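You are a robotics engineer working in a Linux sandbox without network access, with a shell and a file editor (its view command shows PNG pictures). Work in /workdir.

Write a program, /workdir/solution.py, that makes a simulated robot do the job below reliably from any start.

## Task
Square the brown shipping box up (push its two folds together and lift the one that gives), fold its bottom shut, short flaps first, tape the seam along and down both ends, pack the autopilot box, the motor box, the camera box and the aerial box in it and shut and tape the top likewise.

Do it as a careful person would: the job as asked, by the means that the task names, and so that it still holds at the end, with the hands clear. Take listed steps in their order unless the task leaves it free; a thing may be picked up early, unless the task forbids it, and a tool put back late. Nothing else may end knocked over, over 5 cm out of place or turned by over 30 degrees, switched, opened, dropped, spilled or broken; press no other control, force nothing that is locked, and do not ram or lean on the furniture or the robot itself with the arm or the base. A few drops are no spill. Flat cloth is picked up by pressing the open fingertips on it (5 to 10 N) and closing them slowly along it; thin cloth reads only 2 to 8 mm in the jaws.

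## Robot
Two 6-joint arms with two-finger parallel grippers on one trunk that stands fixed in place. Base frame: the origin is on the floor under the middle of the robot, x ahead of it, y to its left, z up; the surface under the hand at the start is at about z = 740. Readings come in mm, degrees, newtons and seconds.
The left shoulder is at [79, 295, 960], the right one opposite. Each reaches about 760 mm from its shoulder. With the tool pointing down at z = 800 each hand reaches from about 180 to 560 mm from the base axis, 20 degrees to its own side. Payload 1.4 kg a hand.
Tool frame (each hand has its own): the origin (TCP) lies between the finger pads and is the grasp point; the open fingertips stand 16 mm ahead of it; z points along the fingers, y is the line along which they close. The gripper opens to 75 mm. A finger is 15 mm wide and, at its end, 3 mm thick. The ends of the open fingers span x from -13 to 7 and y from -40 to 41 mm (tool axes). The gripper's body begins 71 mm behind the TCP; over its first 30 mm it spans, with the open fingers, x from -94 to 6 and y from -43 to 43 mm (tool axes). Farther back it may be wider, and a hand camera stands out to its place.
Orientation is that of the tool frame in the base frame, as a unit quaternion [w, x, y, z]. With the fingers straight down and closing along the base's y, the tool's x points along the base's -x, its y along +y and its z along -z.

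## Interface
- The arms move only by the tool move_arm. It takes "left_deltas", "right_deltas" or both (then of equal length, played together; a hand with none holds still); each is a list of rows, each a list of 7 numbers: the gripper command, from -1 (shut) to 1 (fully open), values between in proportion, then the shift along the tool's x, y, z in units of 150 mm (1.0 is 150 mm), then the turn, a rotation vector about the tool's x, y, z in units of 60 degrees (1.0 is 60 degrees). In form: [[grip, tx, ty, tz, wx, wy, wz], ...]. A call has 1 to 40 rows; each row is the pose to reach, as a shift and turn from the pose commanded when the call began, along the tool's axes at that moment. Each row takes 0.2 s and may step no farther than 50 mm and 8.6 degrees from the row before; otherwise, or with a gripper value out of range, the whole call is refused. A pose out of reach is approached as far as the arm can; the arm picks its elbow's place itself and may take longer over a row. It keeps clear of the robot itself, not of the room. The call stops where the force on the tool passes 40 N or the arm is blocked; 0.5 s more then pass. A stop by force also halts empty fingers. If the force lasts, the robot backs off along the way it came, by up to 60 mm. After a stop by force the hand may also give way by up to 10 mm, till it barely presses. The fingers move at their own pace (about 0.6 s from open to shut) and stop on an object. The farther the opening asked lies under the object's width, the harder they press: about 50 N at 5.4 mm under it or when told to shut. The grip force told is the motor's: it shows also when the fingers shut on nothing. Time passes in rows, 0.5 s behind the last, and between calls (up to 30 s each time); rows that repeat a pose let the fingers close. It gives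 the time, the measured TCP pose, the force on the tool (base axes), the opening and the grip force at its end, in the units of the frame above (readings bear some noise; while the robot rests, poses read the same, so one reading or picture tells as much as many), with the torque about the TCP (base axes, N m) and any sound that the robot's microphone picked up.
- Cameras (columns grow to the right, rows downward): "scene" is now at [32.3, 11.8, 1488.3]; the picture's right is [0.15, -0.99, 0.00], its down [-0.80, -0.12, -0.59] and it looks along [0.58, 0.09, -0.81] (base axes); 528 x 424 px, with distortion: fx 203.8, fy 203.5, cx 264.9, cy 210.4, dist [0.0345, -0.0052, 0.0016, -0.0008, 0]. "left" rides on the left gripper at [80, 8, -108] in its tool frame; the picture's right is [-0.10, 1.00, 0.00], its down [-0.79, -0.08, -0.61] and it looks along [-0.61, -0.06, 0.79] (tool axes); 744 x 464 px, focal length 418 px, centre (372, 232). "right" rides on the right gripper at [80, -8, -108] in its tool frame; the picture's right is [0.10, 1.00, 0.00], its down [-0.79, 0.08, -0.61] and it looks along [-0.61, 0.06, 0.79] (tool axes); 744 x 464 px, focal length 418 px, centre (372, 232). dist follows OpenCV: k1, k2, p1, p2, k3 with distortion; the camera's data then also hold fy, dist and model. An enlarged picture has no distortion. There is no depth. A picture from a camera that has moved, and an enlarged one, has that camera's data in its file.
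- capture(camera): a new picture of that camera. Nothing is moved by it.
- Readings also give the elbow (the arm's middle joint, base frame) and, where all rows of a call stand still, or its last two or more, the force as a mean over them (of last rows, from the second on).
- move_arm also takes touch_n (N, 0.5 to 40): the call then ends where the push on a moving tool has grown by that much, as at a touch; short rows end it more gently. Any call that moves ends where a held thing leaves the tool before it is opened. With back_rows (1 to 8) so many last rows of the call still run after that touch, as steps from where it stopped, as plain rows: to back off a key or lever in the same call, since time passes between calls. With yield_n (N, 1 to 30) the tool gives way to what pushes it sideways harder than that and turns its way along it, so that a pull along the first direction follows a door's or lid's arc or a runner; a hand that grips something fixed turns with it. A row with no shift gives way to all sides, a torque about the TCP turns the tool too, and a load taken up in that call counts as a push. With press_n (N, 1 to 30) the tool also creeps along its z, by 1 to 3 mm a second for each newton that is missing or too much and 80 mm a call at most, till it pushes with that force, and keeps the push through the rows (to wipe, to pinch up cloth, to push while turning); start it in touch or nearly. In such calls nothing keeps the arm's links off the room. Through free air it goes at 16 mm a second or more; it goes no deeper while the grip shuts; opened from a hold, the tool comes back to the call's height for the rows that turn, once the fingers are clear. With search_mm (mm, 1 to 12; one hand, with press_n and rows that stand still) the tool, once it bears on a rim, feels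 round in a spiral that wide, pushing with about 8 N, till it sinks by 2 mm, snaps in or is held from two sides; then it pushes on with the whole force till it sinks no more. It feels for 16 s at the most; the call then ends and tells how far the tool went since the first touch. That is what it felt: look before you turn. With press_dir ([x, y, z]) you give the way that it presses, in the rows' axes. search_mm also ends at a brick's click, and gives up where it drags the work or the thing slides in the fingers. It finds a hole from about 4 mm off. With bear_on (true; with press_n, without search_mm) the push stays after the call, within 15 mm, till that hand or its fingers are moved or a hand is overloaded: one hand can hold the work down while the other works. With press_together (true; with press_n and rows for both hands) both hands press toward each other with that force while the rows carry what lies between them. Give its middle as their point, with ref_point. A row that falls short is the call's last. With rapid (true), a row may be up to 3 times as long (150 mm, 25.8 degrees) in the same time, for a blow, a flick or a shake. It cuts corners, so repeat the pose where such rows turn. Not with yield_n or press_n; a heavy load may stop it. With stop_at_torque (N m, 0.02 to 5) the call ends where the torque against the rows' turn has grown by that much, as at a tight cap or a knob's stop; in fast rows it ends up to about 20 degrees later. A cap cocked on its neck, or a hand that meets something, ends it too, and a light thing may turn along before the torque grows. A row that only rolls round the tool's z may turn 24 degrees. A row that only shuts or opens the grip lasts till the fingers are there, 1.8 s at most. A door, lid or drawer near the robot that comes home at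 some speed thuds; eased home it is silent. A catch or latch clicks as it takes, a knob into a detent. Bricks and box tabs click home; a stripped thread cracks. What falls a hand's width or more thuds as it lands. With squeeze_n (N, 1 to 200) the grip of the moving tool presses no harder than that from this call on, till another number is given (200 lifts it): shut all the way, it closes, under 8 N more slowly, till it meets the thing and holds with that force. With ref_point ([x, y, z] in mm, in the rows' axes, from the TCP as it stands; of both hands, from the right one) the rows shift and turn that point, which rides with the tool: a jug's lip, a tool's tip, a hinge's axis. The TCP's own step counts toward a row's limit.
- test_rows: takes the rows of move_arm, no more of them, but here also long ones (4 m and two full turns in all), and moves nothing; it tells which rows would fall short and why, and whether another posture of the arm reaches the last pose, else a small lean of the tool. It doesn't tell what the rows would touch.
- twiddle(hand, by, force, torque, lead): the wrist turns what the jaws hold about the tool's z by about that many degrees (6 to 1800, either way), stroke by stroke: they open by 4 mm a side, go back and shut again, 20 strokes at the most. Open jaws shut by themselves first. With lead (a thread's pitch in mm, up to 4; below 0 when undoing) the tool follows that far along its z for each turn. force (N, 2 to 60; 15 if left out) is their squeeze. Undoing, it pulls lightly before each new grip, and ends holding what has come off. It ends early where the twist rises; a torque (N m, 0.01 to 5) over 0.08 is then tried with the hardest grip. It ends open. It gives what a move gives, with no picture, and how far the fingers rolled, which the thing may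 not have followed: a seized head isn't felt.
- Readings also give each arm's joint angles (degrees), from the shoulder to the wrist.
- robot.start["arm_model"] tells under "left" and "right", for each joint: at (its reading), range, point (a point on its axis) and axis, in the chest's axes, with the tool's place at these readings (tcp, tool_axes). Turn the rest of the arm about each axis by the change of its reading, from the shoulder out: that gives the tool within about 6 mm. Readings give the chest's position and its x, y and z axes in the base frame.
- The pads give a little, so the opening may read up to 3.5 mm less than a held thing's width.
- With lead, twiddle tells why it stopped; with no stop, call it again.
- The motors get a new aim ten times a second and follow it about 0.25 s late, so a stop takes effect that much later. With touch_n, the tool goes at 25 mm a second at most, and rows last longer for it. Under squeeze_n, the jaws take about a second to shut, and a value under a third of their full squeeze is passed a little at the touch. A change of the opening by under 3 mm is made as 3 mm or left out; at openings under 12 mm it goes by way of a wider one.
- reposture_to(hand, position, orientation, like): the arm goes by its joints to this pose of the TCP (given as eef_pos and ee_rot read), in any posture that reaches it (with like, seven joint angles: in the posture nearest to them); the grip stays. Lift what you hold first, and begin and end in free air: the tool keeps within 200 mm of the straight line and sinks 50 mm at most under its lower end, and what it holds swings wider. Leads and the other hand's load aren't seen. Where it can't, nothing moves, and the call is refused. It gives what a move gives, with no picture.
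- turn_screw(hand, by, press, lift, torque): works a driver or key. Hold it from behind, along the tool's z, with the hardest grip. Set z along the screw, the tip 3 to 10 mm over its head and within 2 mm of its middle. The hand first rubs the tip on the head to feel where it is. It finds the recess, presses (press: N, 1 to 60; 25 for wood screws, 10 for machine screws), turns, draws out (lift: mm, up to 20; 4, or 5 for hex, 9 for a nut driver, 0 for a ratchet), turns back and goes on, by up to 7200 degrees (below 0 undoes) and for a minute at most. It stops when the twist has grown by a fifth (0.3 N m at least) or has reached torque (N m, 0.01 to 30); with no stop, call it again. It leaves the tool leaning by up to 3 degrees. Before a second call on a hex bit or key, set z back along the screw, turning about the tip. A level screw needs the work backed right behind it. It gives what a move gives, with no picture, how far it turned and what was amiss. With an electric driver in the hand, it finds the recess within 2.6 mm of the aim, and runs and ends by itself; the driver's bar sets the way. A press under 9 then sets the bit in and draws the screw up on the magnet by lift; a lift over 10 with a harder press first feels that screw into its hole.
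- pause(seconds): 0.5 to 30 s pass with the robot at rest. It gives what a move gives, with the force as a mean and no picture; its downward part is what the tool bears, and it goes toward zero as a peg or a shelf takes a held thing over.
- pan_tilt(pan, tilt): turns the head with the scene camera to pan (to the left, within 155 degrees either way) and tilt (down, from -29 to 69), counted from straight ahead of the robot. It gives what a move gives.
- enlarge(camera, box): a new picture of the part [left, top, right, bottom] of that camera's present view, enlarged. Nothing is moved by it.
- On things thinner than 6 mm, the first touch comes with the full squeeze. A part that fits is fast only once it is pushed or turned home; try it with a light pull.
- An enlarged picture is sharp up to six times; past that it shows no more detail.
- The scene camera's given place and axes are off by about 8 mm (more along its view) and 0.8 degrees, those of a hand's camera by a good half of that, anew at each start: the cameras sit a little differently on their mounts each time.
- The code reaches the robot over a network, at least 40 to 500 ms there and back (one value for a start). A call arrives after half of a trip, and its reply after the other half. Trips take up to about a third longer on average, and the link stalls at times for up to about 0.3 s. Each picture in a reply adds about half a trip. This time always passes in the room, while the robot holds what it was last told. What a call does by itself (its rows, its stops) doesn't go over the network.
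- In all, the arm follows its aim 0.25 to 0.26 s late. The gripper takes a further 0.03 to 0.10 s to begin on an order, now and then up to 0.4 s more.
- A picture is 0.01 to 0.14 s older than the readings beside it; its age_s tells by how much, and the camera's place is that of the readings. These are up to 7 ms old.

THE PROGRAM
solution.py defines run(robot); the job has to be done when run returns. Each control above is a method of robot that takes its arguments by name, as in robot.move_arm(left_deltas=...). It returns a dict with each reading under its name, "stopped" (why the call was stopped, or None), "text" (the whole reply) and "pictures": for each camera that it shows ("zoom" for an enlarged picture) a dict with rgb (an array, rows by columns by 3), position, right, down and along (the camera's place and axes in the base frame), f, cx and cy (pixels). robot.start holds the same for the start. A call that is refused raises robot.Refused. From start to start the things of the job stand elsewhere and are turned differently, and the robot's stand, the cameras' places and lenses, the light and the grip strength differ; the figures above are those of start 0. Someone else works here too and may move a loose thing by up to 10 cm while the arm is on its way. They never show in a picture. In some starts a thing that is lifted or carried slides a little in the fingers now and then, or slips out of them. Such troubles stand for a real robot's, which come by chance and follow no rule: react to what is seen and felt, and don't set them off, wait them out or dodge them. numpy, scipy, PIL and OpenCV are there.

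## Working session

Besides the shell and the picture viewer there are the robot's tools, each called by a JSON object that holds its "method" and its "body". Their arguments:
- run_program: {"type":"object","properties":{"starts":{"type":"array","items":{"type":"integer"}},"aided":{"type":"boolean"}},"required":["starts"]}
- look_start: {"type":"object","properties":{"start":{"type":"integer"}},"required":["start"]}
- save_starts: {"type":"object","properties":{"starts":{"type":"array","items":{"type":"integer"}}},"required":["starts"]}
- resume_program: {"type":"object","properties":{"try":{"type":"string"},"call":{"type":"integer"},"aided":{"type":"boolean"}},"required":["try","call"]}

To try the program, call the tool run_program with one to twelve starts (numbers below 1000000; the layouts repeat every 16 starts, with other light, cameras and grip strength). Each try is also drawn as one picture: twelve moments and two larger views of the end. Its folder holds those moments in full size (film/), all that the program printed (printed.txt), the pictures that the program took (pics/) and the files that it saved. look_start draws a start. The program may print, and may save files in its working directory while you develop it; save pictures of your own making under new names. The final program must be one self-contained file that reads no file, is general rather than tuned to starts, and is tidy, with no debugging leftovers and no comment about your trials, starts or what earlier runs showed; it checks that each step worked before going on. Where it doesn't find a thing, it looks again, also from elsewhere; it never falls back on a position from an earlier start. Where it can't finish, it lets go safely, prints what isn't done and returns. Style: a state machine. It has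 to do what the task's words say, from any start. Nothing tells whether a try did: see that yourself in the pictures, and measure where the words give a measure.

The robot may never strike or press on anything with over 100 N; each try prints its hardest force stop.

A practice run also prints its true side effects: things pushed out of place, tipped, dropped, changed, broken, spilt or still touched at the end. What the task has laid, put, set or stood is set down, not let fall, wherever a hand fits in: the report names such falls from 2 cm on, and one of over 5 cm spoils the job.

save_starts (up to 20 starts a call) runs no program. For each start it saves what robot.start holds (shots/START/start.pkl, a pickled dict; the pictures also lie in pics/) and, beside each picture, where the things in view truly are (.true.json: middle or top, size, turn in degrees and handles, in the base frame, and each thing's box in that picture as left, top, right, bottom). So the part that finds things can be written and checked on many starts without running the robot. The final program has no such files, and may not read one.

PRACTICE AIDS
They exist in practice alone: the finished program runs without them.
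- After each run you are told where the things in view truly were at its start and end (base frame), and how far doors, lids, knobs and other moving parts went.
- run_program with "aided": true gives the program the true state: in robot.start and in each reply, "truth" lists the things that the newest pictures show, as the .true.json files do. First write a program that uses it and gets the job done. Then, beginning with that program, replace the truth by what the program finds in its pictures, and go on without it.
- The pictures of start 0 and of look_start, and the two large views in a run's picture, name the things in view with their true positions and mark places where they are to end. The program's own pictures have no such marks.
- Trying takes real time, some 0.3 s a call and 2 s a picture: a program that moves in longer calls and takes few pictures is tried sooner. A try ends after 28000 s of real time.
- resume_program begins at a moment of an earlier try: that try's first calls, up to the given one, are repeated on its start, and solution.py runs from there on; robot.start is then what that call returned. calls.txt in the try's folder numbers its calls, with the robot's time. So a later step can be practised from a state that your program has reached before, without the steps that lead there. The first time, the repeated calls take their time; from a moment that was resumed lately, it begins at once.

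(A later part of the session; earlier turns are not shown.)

View /workdir/mont.png

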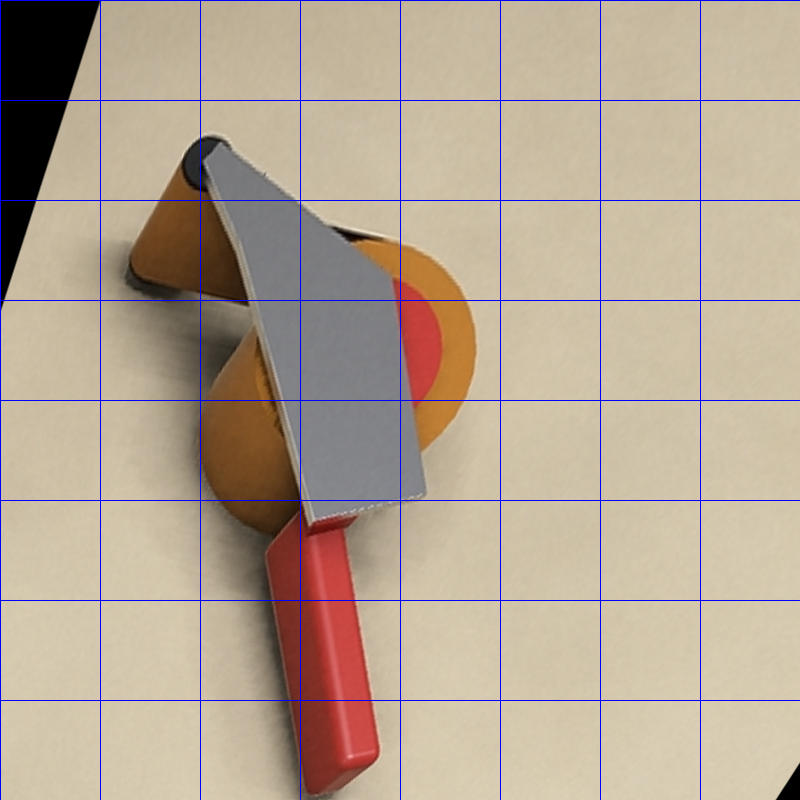

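```bash
cd /workdir; ls; ls bak | tail -20; wc -l src/*.py
```

```text
__pycache__
bak
dev
mont.png
pics
runs
shots
solution.py
src
start0
solution_091.py
src_0020
src_0045
src_0110
src_0200
src_0300
src_2115
   505 src/a_arm.py
   323 src/b_eye.py
   562 src/c_job.py
   549 src/d_job.py
    82 src/e_main.py
  2021 total
```

```bash
cd /workdir; cp -r src bak/src_0530; cat src/a_arm.py
```

```text
"""Squares up a flat shipping box, shuts and tapes its bottom, packs four small boxes and shuts and tapes its top."""
import re
from collections import Counter
from contextlib import suppress
from copy import copy
from functools import partial
from itertools import islice, product

import cv2
import numpy as np
from scipy.optimize import least_squares
from scipy.spatial.transform import Rotation as Rot


class Trouble(Exception):
    """A step cannot be done as planned."""


class Moved(Trouble):
    """A thing is no longer where it was seen."""


# ---------------------------------------------------------------- geometry (mm, degrees, newtons)

UP = np.array([0.0, 0.0, 1.0])


def vec(*values):
    return np.array(values, float)


def unit(v):
    return np.asarray(v, float) / np.linalg.norm(v)


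def sin(deg):
    return np.sin(np.radians(deg))


def cos(deg):
    return np.cos(np.radians(deg))


def rx(deg):
    return vec([1, 0, 0], [0, cos(deg), -sin(deg)], [0, sin(deg), cos(deg)])


def ry(deg):
    return vec([cos(deg), 0, sin(deg)], [0, 1, 0], [-sin(deg), 0, cos(deg)])


def rz(deg):
    return vec([cos(deg), -sin(deg), 0], [sin(deg), cos(deg), 0], [0, 0, 1])


def bearing(v):
    return np.degrees(np.arctan2(v[1], v[0]))


def wrap(deg, period=360):
    return (deg + period / 2) % period - period / 2


def corners(xs, ys, zs):
    return np.array([(x, y, z) for x in xs for y in ys for z in zs], float)


def grid(xs, ys, z):
    return corners(xs, ys, (z,)).reshape(len(xs), len(ys), 3)


TABLE = 740.0
DOWN = np.diag([-1.0, 1.0, -1.0])


class Place:
    """Where a thing stands on the table and how it is turned."""

    def __init__(self, x, y, yaw):
        self.x, self.y, self.yaw = x, y, yaw
        self.p, self.R = vec(x, y, TABLE), rz(yaw)

    def at(self, *point):
        return self.p + self.R @ point

    def all(self, points):
        return self.p + points @ self.R.T

    def local(self, points):
        return (points - self.p) @ self.R

    def moved(self, u, v, turn=0.0):
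        return Place(*self.at(u, v, 0)[:2], self.yaw + turn)

    def toward(self, other, share):
        return Place(*(self.p + (other.p - self.p) * share)[:2], self.yaw + wrap(other.yaw - self.yaw) * share)

    def near(self, other, mm, deg):
        return np.linalg.norm(self.p - other.p) < mm and abs(wrap(self.yaw - other.yaw)) < deg


class Block:
    """The room that solids (arrays of points) take up, as an upright cuboid turned like a place."""

    def __init__(self, place, solids):
        points = place.local(np.concatenate(solids))
        self.place, self.low, self.high = place, points.min(axis=0), points.max(axis=0)

    def distance(self, points):
        local = self.place.local(points)
        return np.linalg.norm(np.maximum(np.maximum(self.low - local, local - self.high), 0), axis=-1)


def lean(heading, tilt, side=0.0):
    """A tool that points down, but by `tilt` toward the heading and by `side` to the left of it."""
    return rz(heading) @ rx(side) @ ry(-tilt) @ DOWN


# ---------------------------------------------------------------- the arms

LEFT, RIGHT = 1, -1
LIMITS = vec([-148, 173], [-88, 118], [2, 175], [-88, 88], [2, 178], [-118, 118])
STIFFNESS = vec(80, 80, 80, 10, 10, 10)
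FRICTION = vec(0.23, 0.55, 0.38, 0.28, 0.32, 0.28)
MOST_BEND, MOST_GROWTH = 126.0, 27.0
FLANGE = vec([0, 0, 1], [0, 1, 0], [-1, 0, 0])
WRIST_TO_TCP = vec(44, 0, 166.3)
TIP, CORNER = vec(0, 0, 16), vec(7, 0, 16)
LENS = vec(80, 0, -108)
GRIPPER = vec([-46, 0, -100, 48], [-44, 0, -160, 44], [25, 0, -120, 28], [80, 0, -108, 29])
FINGER = vec([-3, 2, 10, 6], [-11, 7, -10, 12], [-22, 11, -33, 17], [-38, 14, -55, 22])


def arm_base(side):
    return vec(60, 300 * side, 960)


def forward(side, q):
    """The tool's position and axes at these joint angles, and the points and axes of the six joints."""
    R0 = rz(-side * q[0])
    shoulder = arm_base(side) + R0 @ [20, 0, 0]
    elbow = shoulder + R0 @ ry(q[1]) @ [0, 0, 264]
    wrist = elbow + R0 @ ry(q[1] + q[2] - 90) @ [245, 0, 60]
    R3 = R0 @ ry(q[1] + q[2] + q[3] - 90)
    swivel = wrist + R3 @ [74, 0, 0]
    R = R3 @ rz(side * (q[4] - 90)) @ rx(-side * q[5]) @ FLANGE
    points = np.array([arm_base(side), shoulder, elbow, wrist, swivel, swivel])
    axes = np.array([-side * UP, R0[:, 1], R0[:, 1], R0[:, 1], side * R3[:, 2], -side * R[:, 2]])
    return swivel + R @ WRIST_TO_TCP, R, points, axes


def inverse(side, p, R):
    """The joint angles for a pose, and how much farther the arm could stretch."""
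    w = p - R @ WRIST_TO_TCP - arm_base(side)
    L = rz(-bearing(w)) @ R @ FLANGE.T
    swivel = np.degrees(np.arcsin(np.clip(L[1, 0], -1, 1)))
    pitch = wrap(bearing((L[0, 0], -L[2, 0])) - 60) + 60
    M = rz(-swivel) @ ry(-pitch) @ L
    out, up = np.hypot(w[0], w[1]) - 20 - 74 * cos(pitch), w[2] + 74 * sin(pitch)
    a, b, span = 264.0, np.hypot(245, 60), np.hypot(out, up)
    d = np.clip(span, 15.0, a + b - 0.01)
    bend = 180 - np.degrees(np.arccos((a * a + b * b - d * d) / (2 * a * b)))
    q2 = bearing((up, out)) - np.degrees(np.arccos((a * a + d * d - b * b) / (2 * a * d)))
    q3 = bend + bearing((245, 60))
    q = vec(-side * bearing(w), q2, q3, pitch - q2 - q3 + 90, 90 + side * swivel, -side * bearing(M[1:, 1]))
    return q, a + b - 2 - span


def plate_room(side, q):
    """How far the gripper, its camera and the wrist keep from the plate that carries the arms."""
    p, R, joints, _ = forward(side, q)
    parts = [(p + R @ LENS, 30), (p + R @ (-80, 0, -85), 46), (joints[3], 46), (joints[4], 34)]
    return min(np.hypot(max(c[0] - 165, 0), max(c[2] - 857, 0)) - r for c, r in parts)


class Aim:
    """A pose of a hand, its grip command, and the push that it gives there at a point of the tool."""

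    def __init__(self, p=None, R=None, grip=None, push=(0, 0, 0), at=TIP):
        self.p, self.R, self.grip, self.push, self.at = p, R, grip, vec(*push), at

    def after(self, last):
        p, R, grip = (b if a is None else a for a, b in zip((self.p, self.R, self.grip), (last.p, last.R, last.grip)))
        return Aim(p, R, grip, self.push, self.at)

    def point(self):
        return self.p + self.R @ self.at

    def shifted(self, by, grip=None, push=(0, 0, 0)):
        return Aim(self.p + by, self.R, self.grip if grip is None else grip, push, self.at)

    def back(self, mm, grip=None):
        return self.shifted(-mm * self.R[:, 2], grip)

    def wrench(self):
        return np.r_[self.push, np.cross(self.R @ self.at / 1000, self.push)]


SHUT = -1.0


def gap(mm):
    """The grip command for an opening."""
    return min(mm / 37.5 - 1, 1.0)


def point_aim(point, R, grip=SHUT, push=(0, 0, 0), at=TIP):
    return Aim(point - R @ at, R, grip, push, at)


class Hand:
    """What a hand reads and is told. Its aims are true poses: its joints read off by `zero`, its place by `offset`."""

    def __init__(self, name, side, reply):
        self.name, self.side = name, side
        self.zero, self.offset = np.zeros(6), np.zeros(3)
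        self.bear()
        self.read(reply)
        self.rest(gap(self.width), self.reading)

    def bear(self, weight=0.0, at=(0, 0, 0), bulk=()):
        """Notes what the hand holds: its weight, where that acts, and balls (x, y, z, radius) round it."""
        self.weight, self.weight_at, self.bulk = weight, vec(*at), np.reshape(bulk, (-1, 4))

    def read(self, reply):
        w, x, y, z = reply[self.name + '_ee_rot']
        self.reading = vec(*reply[self.name + '_eef_pos']), Rot.from_quat([x, y, z, w]).as_matrix()
        self.q = np.delete(vec(*reply[self.name + '_joint angles']), 2)
        self.width = reply[self.name + '_grip_width']
        self.p, self.R = self.pose(self.q)

    def adjust(self, zero, offset):
        q = self.joints(self.aim.p, self.aim.R)
        self.zero, self.offset = zero, offset
        (self.p, self.R), self.aim = self.pose(self.q), self.posed(q, self.aim.grip)

    def pose(self, q):
        p, R = forward(self.side, q + self.zero)[:2]
        return p + self.offset, R

    def rest(self, grip, sent):
        """Makes the hand aim where it is, given the pose that it was last sent to."""
        self.sent, self.aim = sent, Aim(self.p, self.R, grip)
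        self.lead, self.bias, self.bend = np.zeros(6), np.zeros(6), 0.0

    def point(self, at=TIP):
        return self.p + self.R @ at

    def error(self):
        return self.point(self.aim.at) - self.aim.point()

    def joints(self, p, R):
        return inverse(self.side, p - self.offset, R)[0] - self.zero

    def margins(self, aim):
        """The margins of an aim to the joints' limits, to full stretch and to the plate. Below 0 it is out of reach."""
        q, stretch = inverse(self.side, aim.p - self.offset, aim.R)
        q = q - self.zero
        return np.r_[q - LIMITS[:, 0], LIMITS[:, 1] - q, stretch / 5, plate_room(self.side, q)]

    def leeway(self, *aims):
        return min(self.margins(aim).min() for aim in aims)

    def reachable(self, aim):
        """The aim, with the tool leaning a little about its point if that brings it within reach."""
        def leant(turn):
            return point_aim(aim.point(), Rot.from_rotvec(np.radians(turn)).as_matrix() @ aim.R, aim.grip, aim.push, aim.at)

        if self.leeway(aim) > 1:
            return aim
        turn = least_squares(lambda t: np.r_[t, 10 * np.minimum(self.margins(leant(t)) - 1.5, 0)], np.zeros(3)).x
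        return leant(turn) if np.linalg.norm(turn) < 20 else aim

    def azimuth(self, point):
        return bearing(point - arm_base(self.side))

    def posed(self, q, grip=None):
        return Aim(*self.pose(q), grip)

    def balls(self, aim):
        """Balls round the hand, its forearm and its load: their centres and radii."""
        finger = FINGER + (0, 18.75 * (1 + (self.aim.grip if aim.grip is None else aim.grip)), 0, 0)
        parts = np.r_[GRIPPER, finger, finger * (1, -1, 1, 1), self.bulk]
        elbow, wrist, swivel = forward(self.side, self.joints(aim.p, aim.R) + self.zero)[2][2:5] + self.offset
        arm = [swivel, wrist, wrist + (elbow - wrist) / 3, wrist + (elbow - wrist) / 1.5]
        return np.r_[aim.p + parts[:, :3] @ aim.R.T, arm], np.r_[parts[:, 3], 42, 45, 42, 42]

    def room(self, aim, blocks, others=()):
        """How far the hand keeps from the table, from each block, and from each other set of balls."""
        centres, radii = self.balls(aim)
        gaps = [centres[:, 2] - TABLE] + [block.distance(centres) for block in blocks]
        gaps += [np.min(np.linalg.norm(centres[:, None] - c, axis=2) - r, axis=1) for c, r in others]
        return np.min(np.array(gaps) - radii, axis=1)

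    def route(self, aim, blocks, others):
        """Three aims between which the joints can swing to an aim, raising the arm as far as things in the way need."""
        q0, q1 = self.joints(self.aim.p, self.aim.R), self.joints(aim.p, aim.R)
        need = np.minimum(20, np.minimum(self.room(self.aim, blocks, others), self.room(aim, blocks, others)) - 3)
        least, best = min(self.leeway(self.aim), 0.0) - 0.4, (-np.inf, None)
        raises = [vec(0, -up, fold, 0, 0, 0) for up, fold in ((0, 0), (10, 0), (22, 0), (22, 14), (38, 0), (45, 22))]
        for a, b in sorted(product(raises, raises), key=lambda pair: np.abs(pair).sum()):
            stops = [q0, q0 + a, q1 + b, q1]
            way = [q for u, v in zip(stops, stops[1:]) for q in np.linspace(u, v, int(np.abs(v - u).max() / 5) + 2)]
            aims = [self.posed(q, aim.grip) for q in way]
            if self.leeway(*aims) > least and all(np.allclose(self.joints(m.p, m.R), q, atol=1) for m, q in zip(aims, way)):
                spare = min(np.min(self.room(m, blocks, others) - need) for m in aims)
                best = max(best, (spare, stops), key=lambda b: b[0])
                if spare >= 0:
                    break
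        if best[0] < -18:
            raise Trouble('the %s hand finds no way to %s' % (self.name, np.round(aim.p)))
        return [self.posed(best[1][1]), self.posed(best[1][2], aim.grip), aim]

    def way(self, start, end, swing=False):
        """The pose at each share of a leg: on a straight line, or with the joints turning evenly."""
        if swing:
            q0, q1 = self.joints(start.p, start.R), self.joints(end.p, end.R)
            return lambda share: self.pose(q0 + (q1 - q0) * share)
        turn = Rot.from_matrix(start.R.T @ end.R).as_rotvec()
        a, b = start.p + start.R @ end.at, end.point()

        def straight(share):
            R = start.R @ Rot.from_rotvec(turn * share).as_matrix()
            return a + (b - a) * share - R @ end.at, R
        return straight

    def command(self, q, wrench):
        """The pose to ask for, and how far off it lies, for the soft joints to give (most of) a wrench at q."""
        p, R, points, axes = forward(self.side, q + self.zero)
        unbent, room = forward(self.side, q)[0], min(plate_room(self.side, q) / 2, 16)
        for share in np.arange(1.0, 0.0, -0.03):
            force = share * wrench[:3] + UP * self.weight
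            torque = share * wrench[3:] + np.cross(R @ self.weight_at / 1000, UP) * self.weight
            load = np.sum(axes * (torque + np.cross((p - points) / 1000, force)), axis=1)
            asked = np.clip(q + np.degrees(load / STIFFNESS) + self.lead + self.bias, LIMITS[:, 0] + 0.3, LIMITS[:, 1] - 0.3)
            asked[2] = max(asked[2], 20.0)
            pose = forward(self.side, asked)[:2]
            bend = np.linalg.norm(pose[0] - unbent)
            if bend < min(MOST_BEND, 34 + 5.1 * np.linalg.norm(force)) and plate_room(self.side, asked) > room:
                break
        return pose + (bend,)

    def correct(self, gain=0.8, most=6.0):
        """Adds what the hand still lacks of its aim to its command, up to a push of about `most` newtons."""
        bias = self.bias + gain * (self.joints(self.aim.p, self.aim.R) - self.q)
        self.bias = bias / max(1.0, np.max(np.abs(bias) / (most * vec(0.3, 0.3, 0.3, 1.2, 1.0, 0.6))))


def rows_needed(poses, step):
    """How many rows a list of evenly spaced poses takes."""
    pace = max(max(np.linalg.norm(b[0] - a[0]) / step, np.degrees(Rot.from_matrix(a[1].T @ b[1]).magnitude()) / 7.5)
               for a, b in zip(poses, poses[1:]))
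    return max(1, int(np.ceil((len(poses) - 1) * pace)))


FELL_SHORT = re.compile(r'(left|right) hand out of reach.*?row (\d+).*?short by ([\d.]+) mm')


class Leg:
    """A stretch of motion: aims by hand, its least number of rows, its longest step, and whether the joints swing."""

    def __init__(self, aims, rows=1, step=40.0, swing=False):
        self.aims, self.rows, self.step, self.swing = aims, rows, step, swing


class Rig:
    """Moves the two soft arms, feeding forward the forces, loads and joint friction that would bend them off."""

    def __init__(self, robot):
        self.robot, self.heard, self.snaps, self.stopped = robot, '', 0, None
        self.hands = Hand('left', LEFT, robot.start), Hand('right', RIGHT, robot.start)

    def go(self, *legs, **options):
        """Plays legs (a bare dict of aims is a plain leg). Tells whether they ran without a stop."""
        legs = [leg if isinstance(leg, Leg) else Leg(leg) for leg in legs]
        used = [h for h in self.hands if any(h in leg.aims for leg in legs)]
        now, plan = {h: h.aim for h in used}, {h: [] for h in used}
        for leg in legs:
            to = {h: h.reachable(leg.aims[h].after(now[h])) if h in leg.aims else now[h] for h in used}
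            ways = {h: h.way(now[h], to[h], leg.swing) for h in used}
            n = max([leg.rows] + [int(np.linalg.norm(to[h].push - now[h].push) / 4 + 0.99) for h in used] +
                    [rows_needed([way(s) for s in np.linspace(0, 1, 9)], leg.step) for way in ways.values()])
            for h in used:
                least = min(h.leeway(now[h]), 0.0) - 0.5
                for s in np.arange(1, n + 1) / n:
                    aim = h.reachable(Aim(*ways[h](s), at=to[h].at))
                    if h.leeway(aim) < least:
                        raise Trouble('the %s hand cannot reach %s' % (h.name, np.round(aim.p)))
                    wrench = now[h].wrench() * (1 - s) + to[h].wrench() * s
                    grip = now[h].grip if leg.swing and s < 0.5 else to[h].grip
                    plan[h].append((h.joints(aim.p, aim.R), wrench, grip, leg.swing and h in leg.aims))
            now = to
        rows = {h: self.commands(h, plan[h]) for h in used}
        for h in used:
            h.aim = now[h]
        return self.send(rows, options)

    def do(self, *legs, **options):
        if not self.go(*legs, **options):
            raise Trouble('a move was stopped: %s' % self.stopped)
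        for h in self.hands:
            if np.linalg.norm(h.error()) > 42:
                raise Trouble('the %s hand is held up' % h.name)

    def travel(self, aims, blocks):
        """Takes hands through free air to their aims: together, or in turn where they would meet."""
        routes = {}
        for h, aim in aims.items():
            others = [o.balls(a) for o in self.hands if o is not h for a in (o.aim, aims.get(o, o.aim))]
            routes[h] = [h.aim] + h.route(h.reachable(aim), blocks, others)
        for group in [[h] for h in aims] if len(aims) > 1 and self.meet(routes) else [list(aims)]:
            legs = [Leg({h: routes[h][k + 1] for h in group}, swing=True) for k in range(3)
                    if any(np.linalg.norm(routes[h][k + 1].p - routes[h][k].p) > 0.5 for h in group)]
            self.do(*legs or [{h: aims[h] for h in group}])

    def meet(self, routes):
        """Whether the hands would come too near each other on these routes."""
        gaps = []
        for k, share in product(range(3), np.linspace(0, 1, 9)):
            left, right = (Aim(*h.way(*routes[h][k:k + 2], True)(share), 1.0) for h in self.hands)
            gaps.append(self.hands[0].room(left, [], [self.hands[1].balls(right)])[1])
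        return min(gaps) < min(25, gaps[0] - 3, gaps[-1] - 3)

    @staticmethod
    def commands(h, plan):
        rows, last = [], h.joints(h.aim.p, h.aim.R)
        for q, wrench, grip, afresh in plan:
            h.lead, last = np.clip(h.lead + q - last, -FRICTION, FRICTION), q
            h.bias = h.bias * (0.6 if afresh else 1.0)
            rows.append(h.command(q, wrench) + (grip,))
        return rows

    @staticmethod
    def at_once(rows):
        """How many rows make a call: a push that grows much within one would be taken for a blocked arm."""
        count = 40
        for h in rows[0]:
            bends = vec(h.bend, *(row[h][2] for row in rows))
            count = min(count, *np.flatnonzero(bends - np.minimum.accumulate(bends) > MOST_GROWTH) - 1, 40)
        return max(count, 1)

    def send(self, rows, options):
        """Sends rows, parting those that step too far. After a stop the hands aim where they are."""
        fine, last, self.heard = [], {h: h.sent for h in rows}, ''
        for row in zip(*rows.values()):
            row = dict(zip(rows, row))
            n = max(rows_needed([last[h], row[h]], 46.0) for h in rows)
            ways = {h: h.way(Aim(*last[h]), Aim(*row[h][:2], at=np.zeros(3))) for h in rows}
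            fine += [{h: ways[h](k / n) + row[h][2:] for h in rows} for k in range(1, n + 1)]
            last = {h: row[h][:2] for h in rows}
        while fine:
            part, deltas = fine[:self.at_once(fine)], {}
            for h in rows:
                p0, R0 = h.sent
                deltas[h.name + '_deltas'] = [
                    np.r_[grip, R0.T @ (p - p0) / 150, np.degrees(Rot.from_matrix(R0.T @ R).as_rotvec()) / 60].tolist()
                    for p, R, _, grip in (row[h] for row in part)]
            reply = self.note(self.robot.move_arm(**deltas, **options))
            if self.stopped:
                for h in self.hands:
                    h.rest(part[0][h][3] if h in rows else h.aim.grip, h.reading)
                return False
            short = {hand: (int(row), float(mm)) for hand, row, mm in FELL_SHORT.findall(reply['text'])}
            count = min([len(part)] + [row for row, _ in short.values()])
            for h in rows:
                (p, R, h.bend, grip), before = part[count - 1][h], part[count - 2][h][0] if count > 1 else h.sent[0]
                lacking = short.get(h.name, (0, 0.0))[1]
                h.sent = p + (before - p) * lacking / max(np.linalg.norm(before - p), lacking, 1e-6), R
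                if any(mm > 8 for _, mm in short.values()):
                    h.rest(grip, h.sent)
                    self.stopped = 'it would meet the robot'
            if self.stopped:
                return False
            fine = fine[count:]
        return True

    def note(self, reply):
        for h in self.hands:
            h.read(reply)
        self.stopped = reply['stopped']
        heard = ' '.join(line for line in reply['text'].splitlines() if line.startswith('heard'))
        self.heard, self.snaps = self.heard + heard, self.snaps + ('snap' in heard)
        return reply

    def resync(self, h):
        """Sends a free hand to its aim by an absolute order if it is far off: a stop leaves its command unknown."""
        if np.linalg.norm(h.error()) > 7 or Rot.from_matrix(h.R.T @ h.aim.R).magnitude() > np.radians(1.8):
            h.bias = np.zeros(6)
            p, R, _ = h.command(h.joints(h.aim.p, h.aim.R), np.zeros(6))
            with suppress(self.robot.Refused):
                self.note(self.robot.reposture_to(hand=h.name, position=p.tolist(), like=np.insert(h.q, 2, 0).tolist(),
                                                  orientation=np.roll(Rot.from_matrix(R).as_quat(), 1).tolist()))
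                h.sent = p, R

    def wait(self, seconds):
        self.note(self.robot.pause(seconds=seconds))

    def settle(self, *hands, within=2.0, tries=3):
        """Brings free hands onto their aims."""
        for _ in range(tries):
            off = [h for h in hands if np.linalg.norm(h.error()) > within]
            for h in off:
                h.correct()
            if off:
                self.go({h: h.aim for h in off})
```

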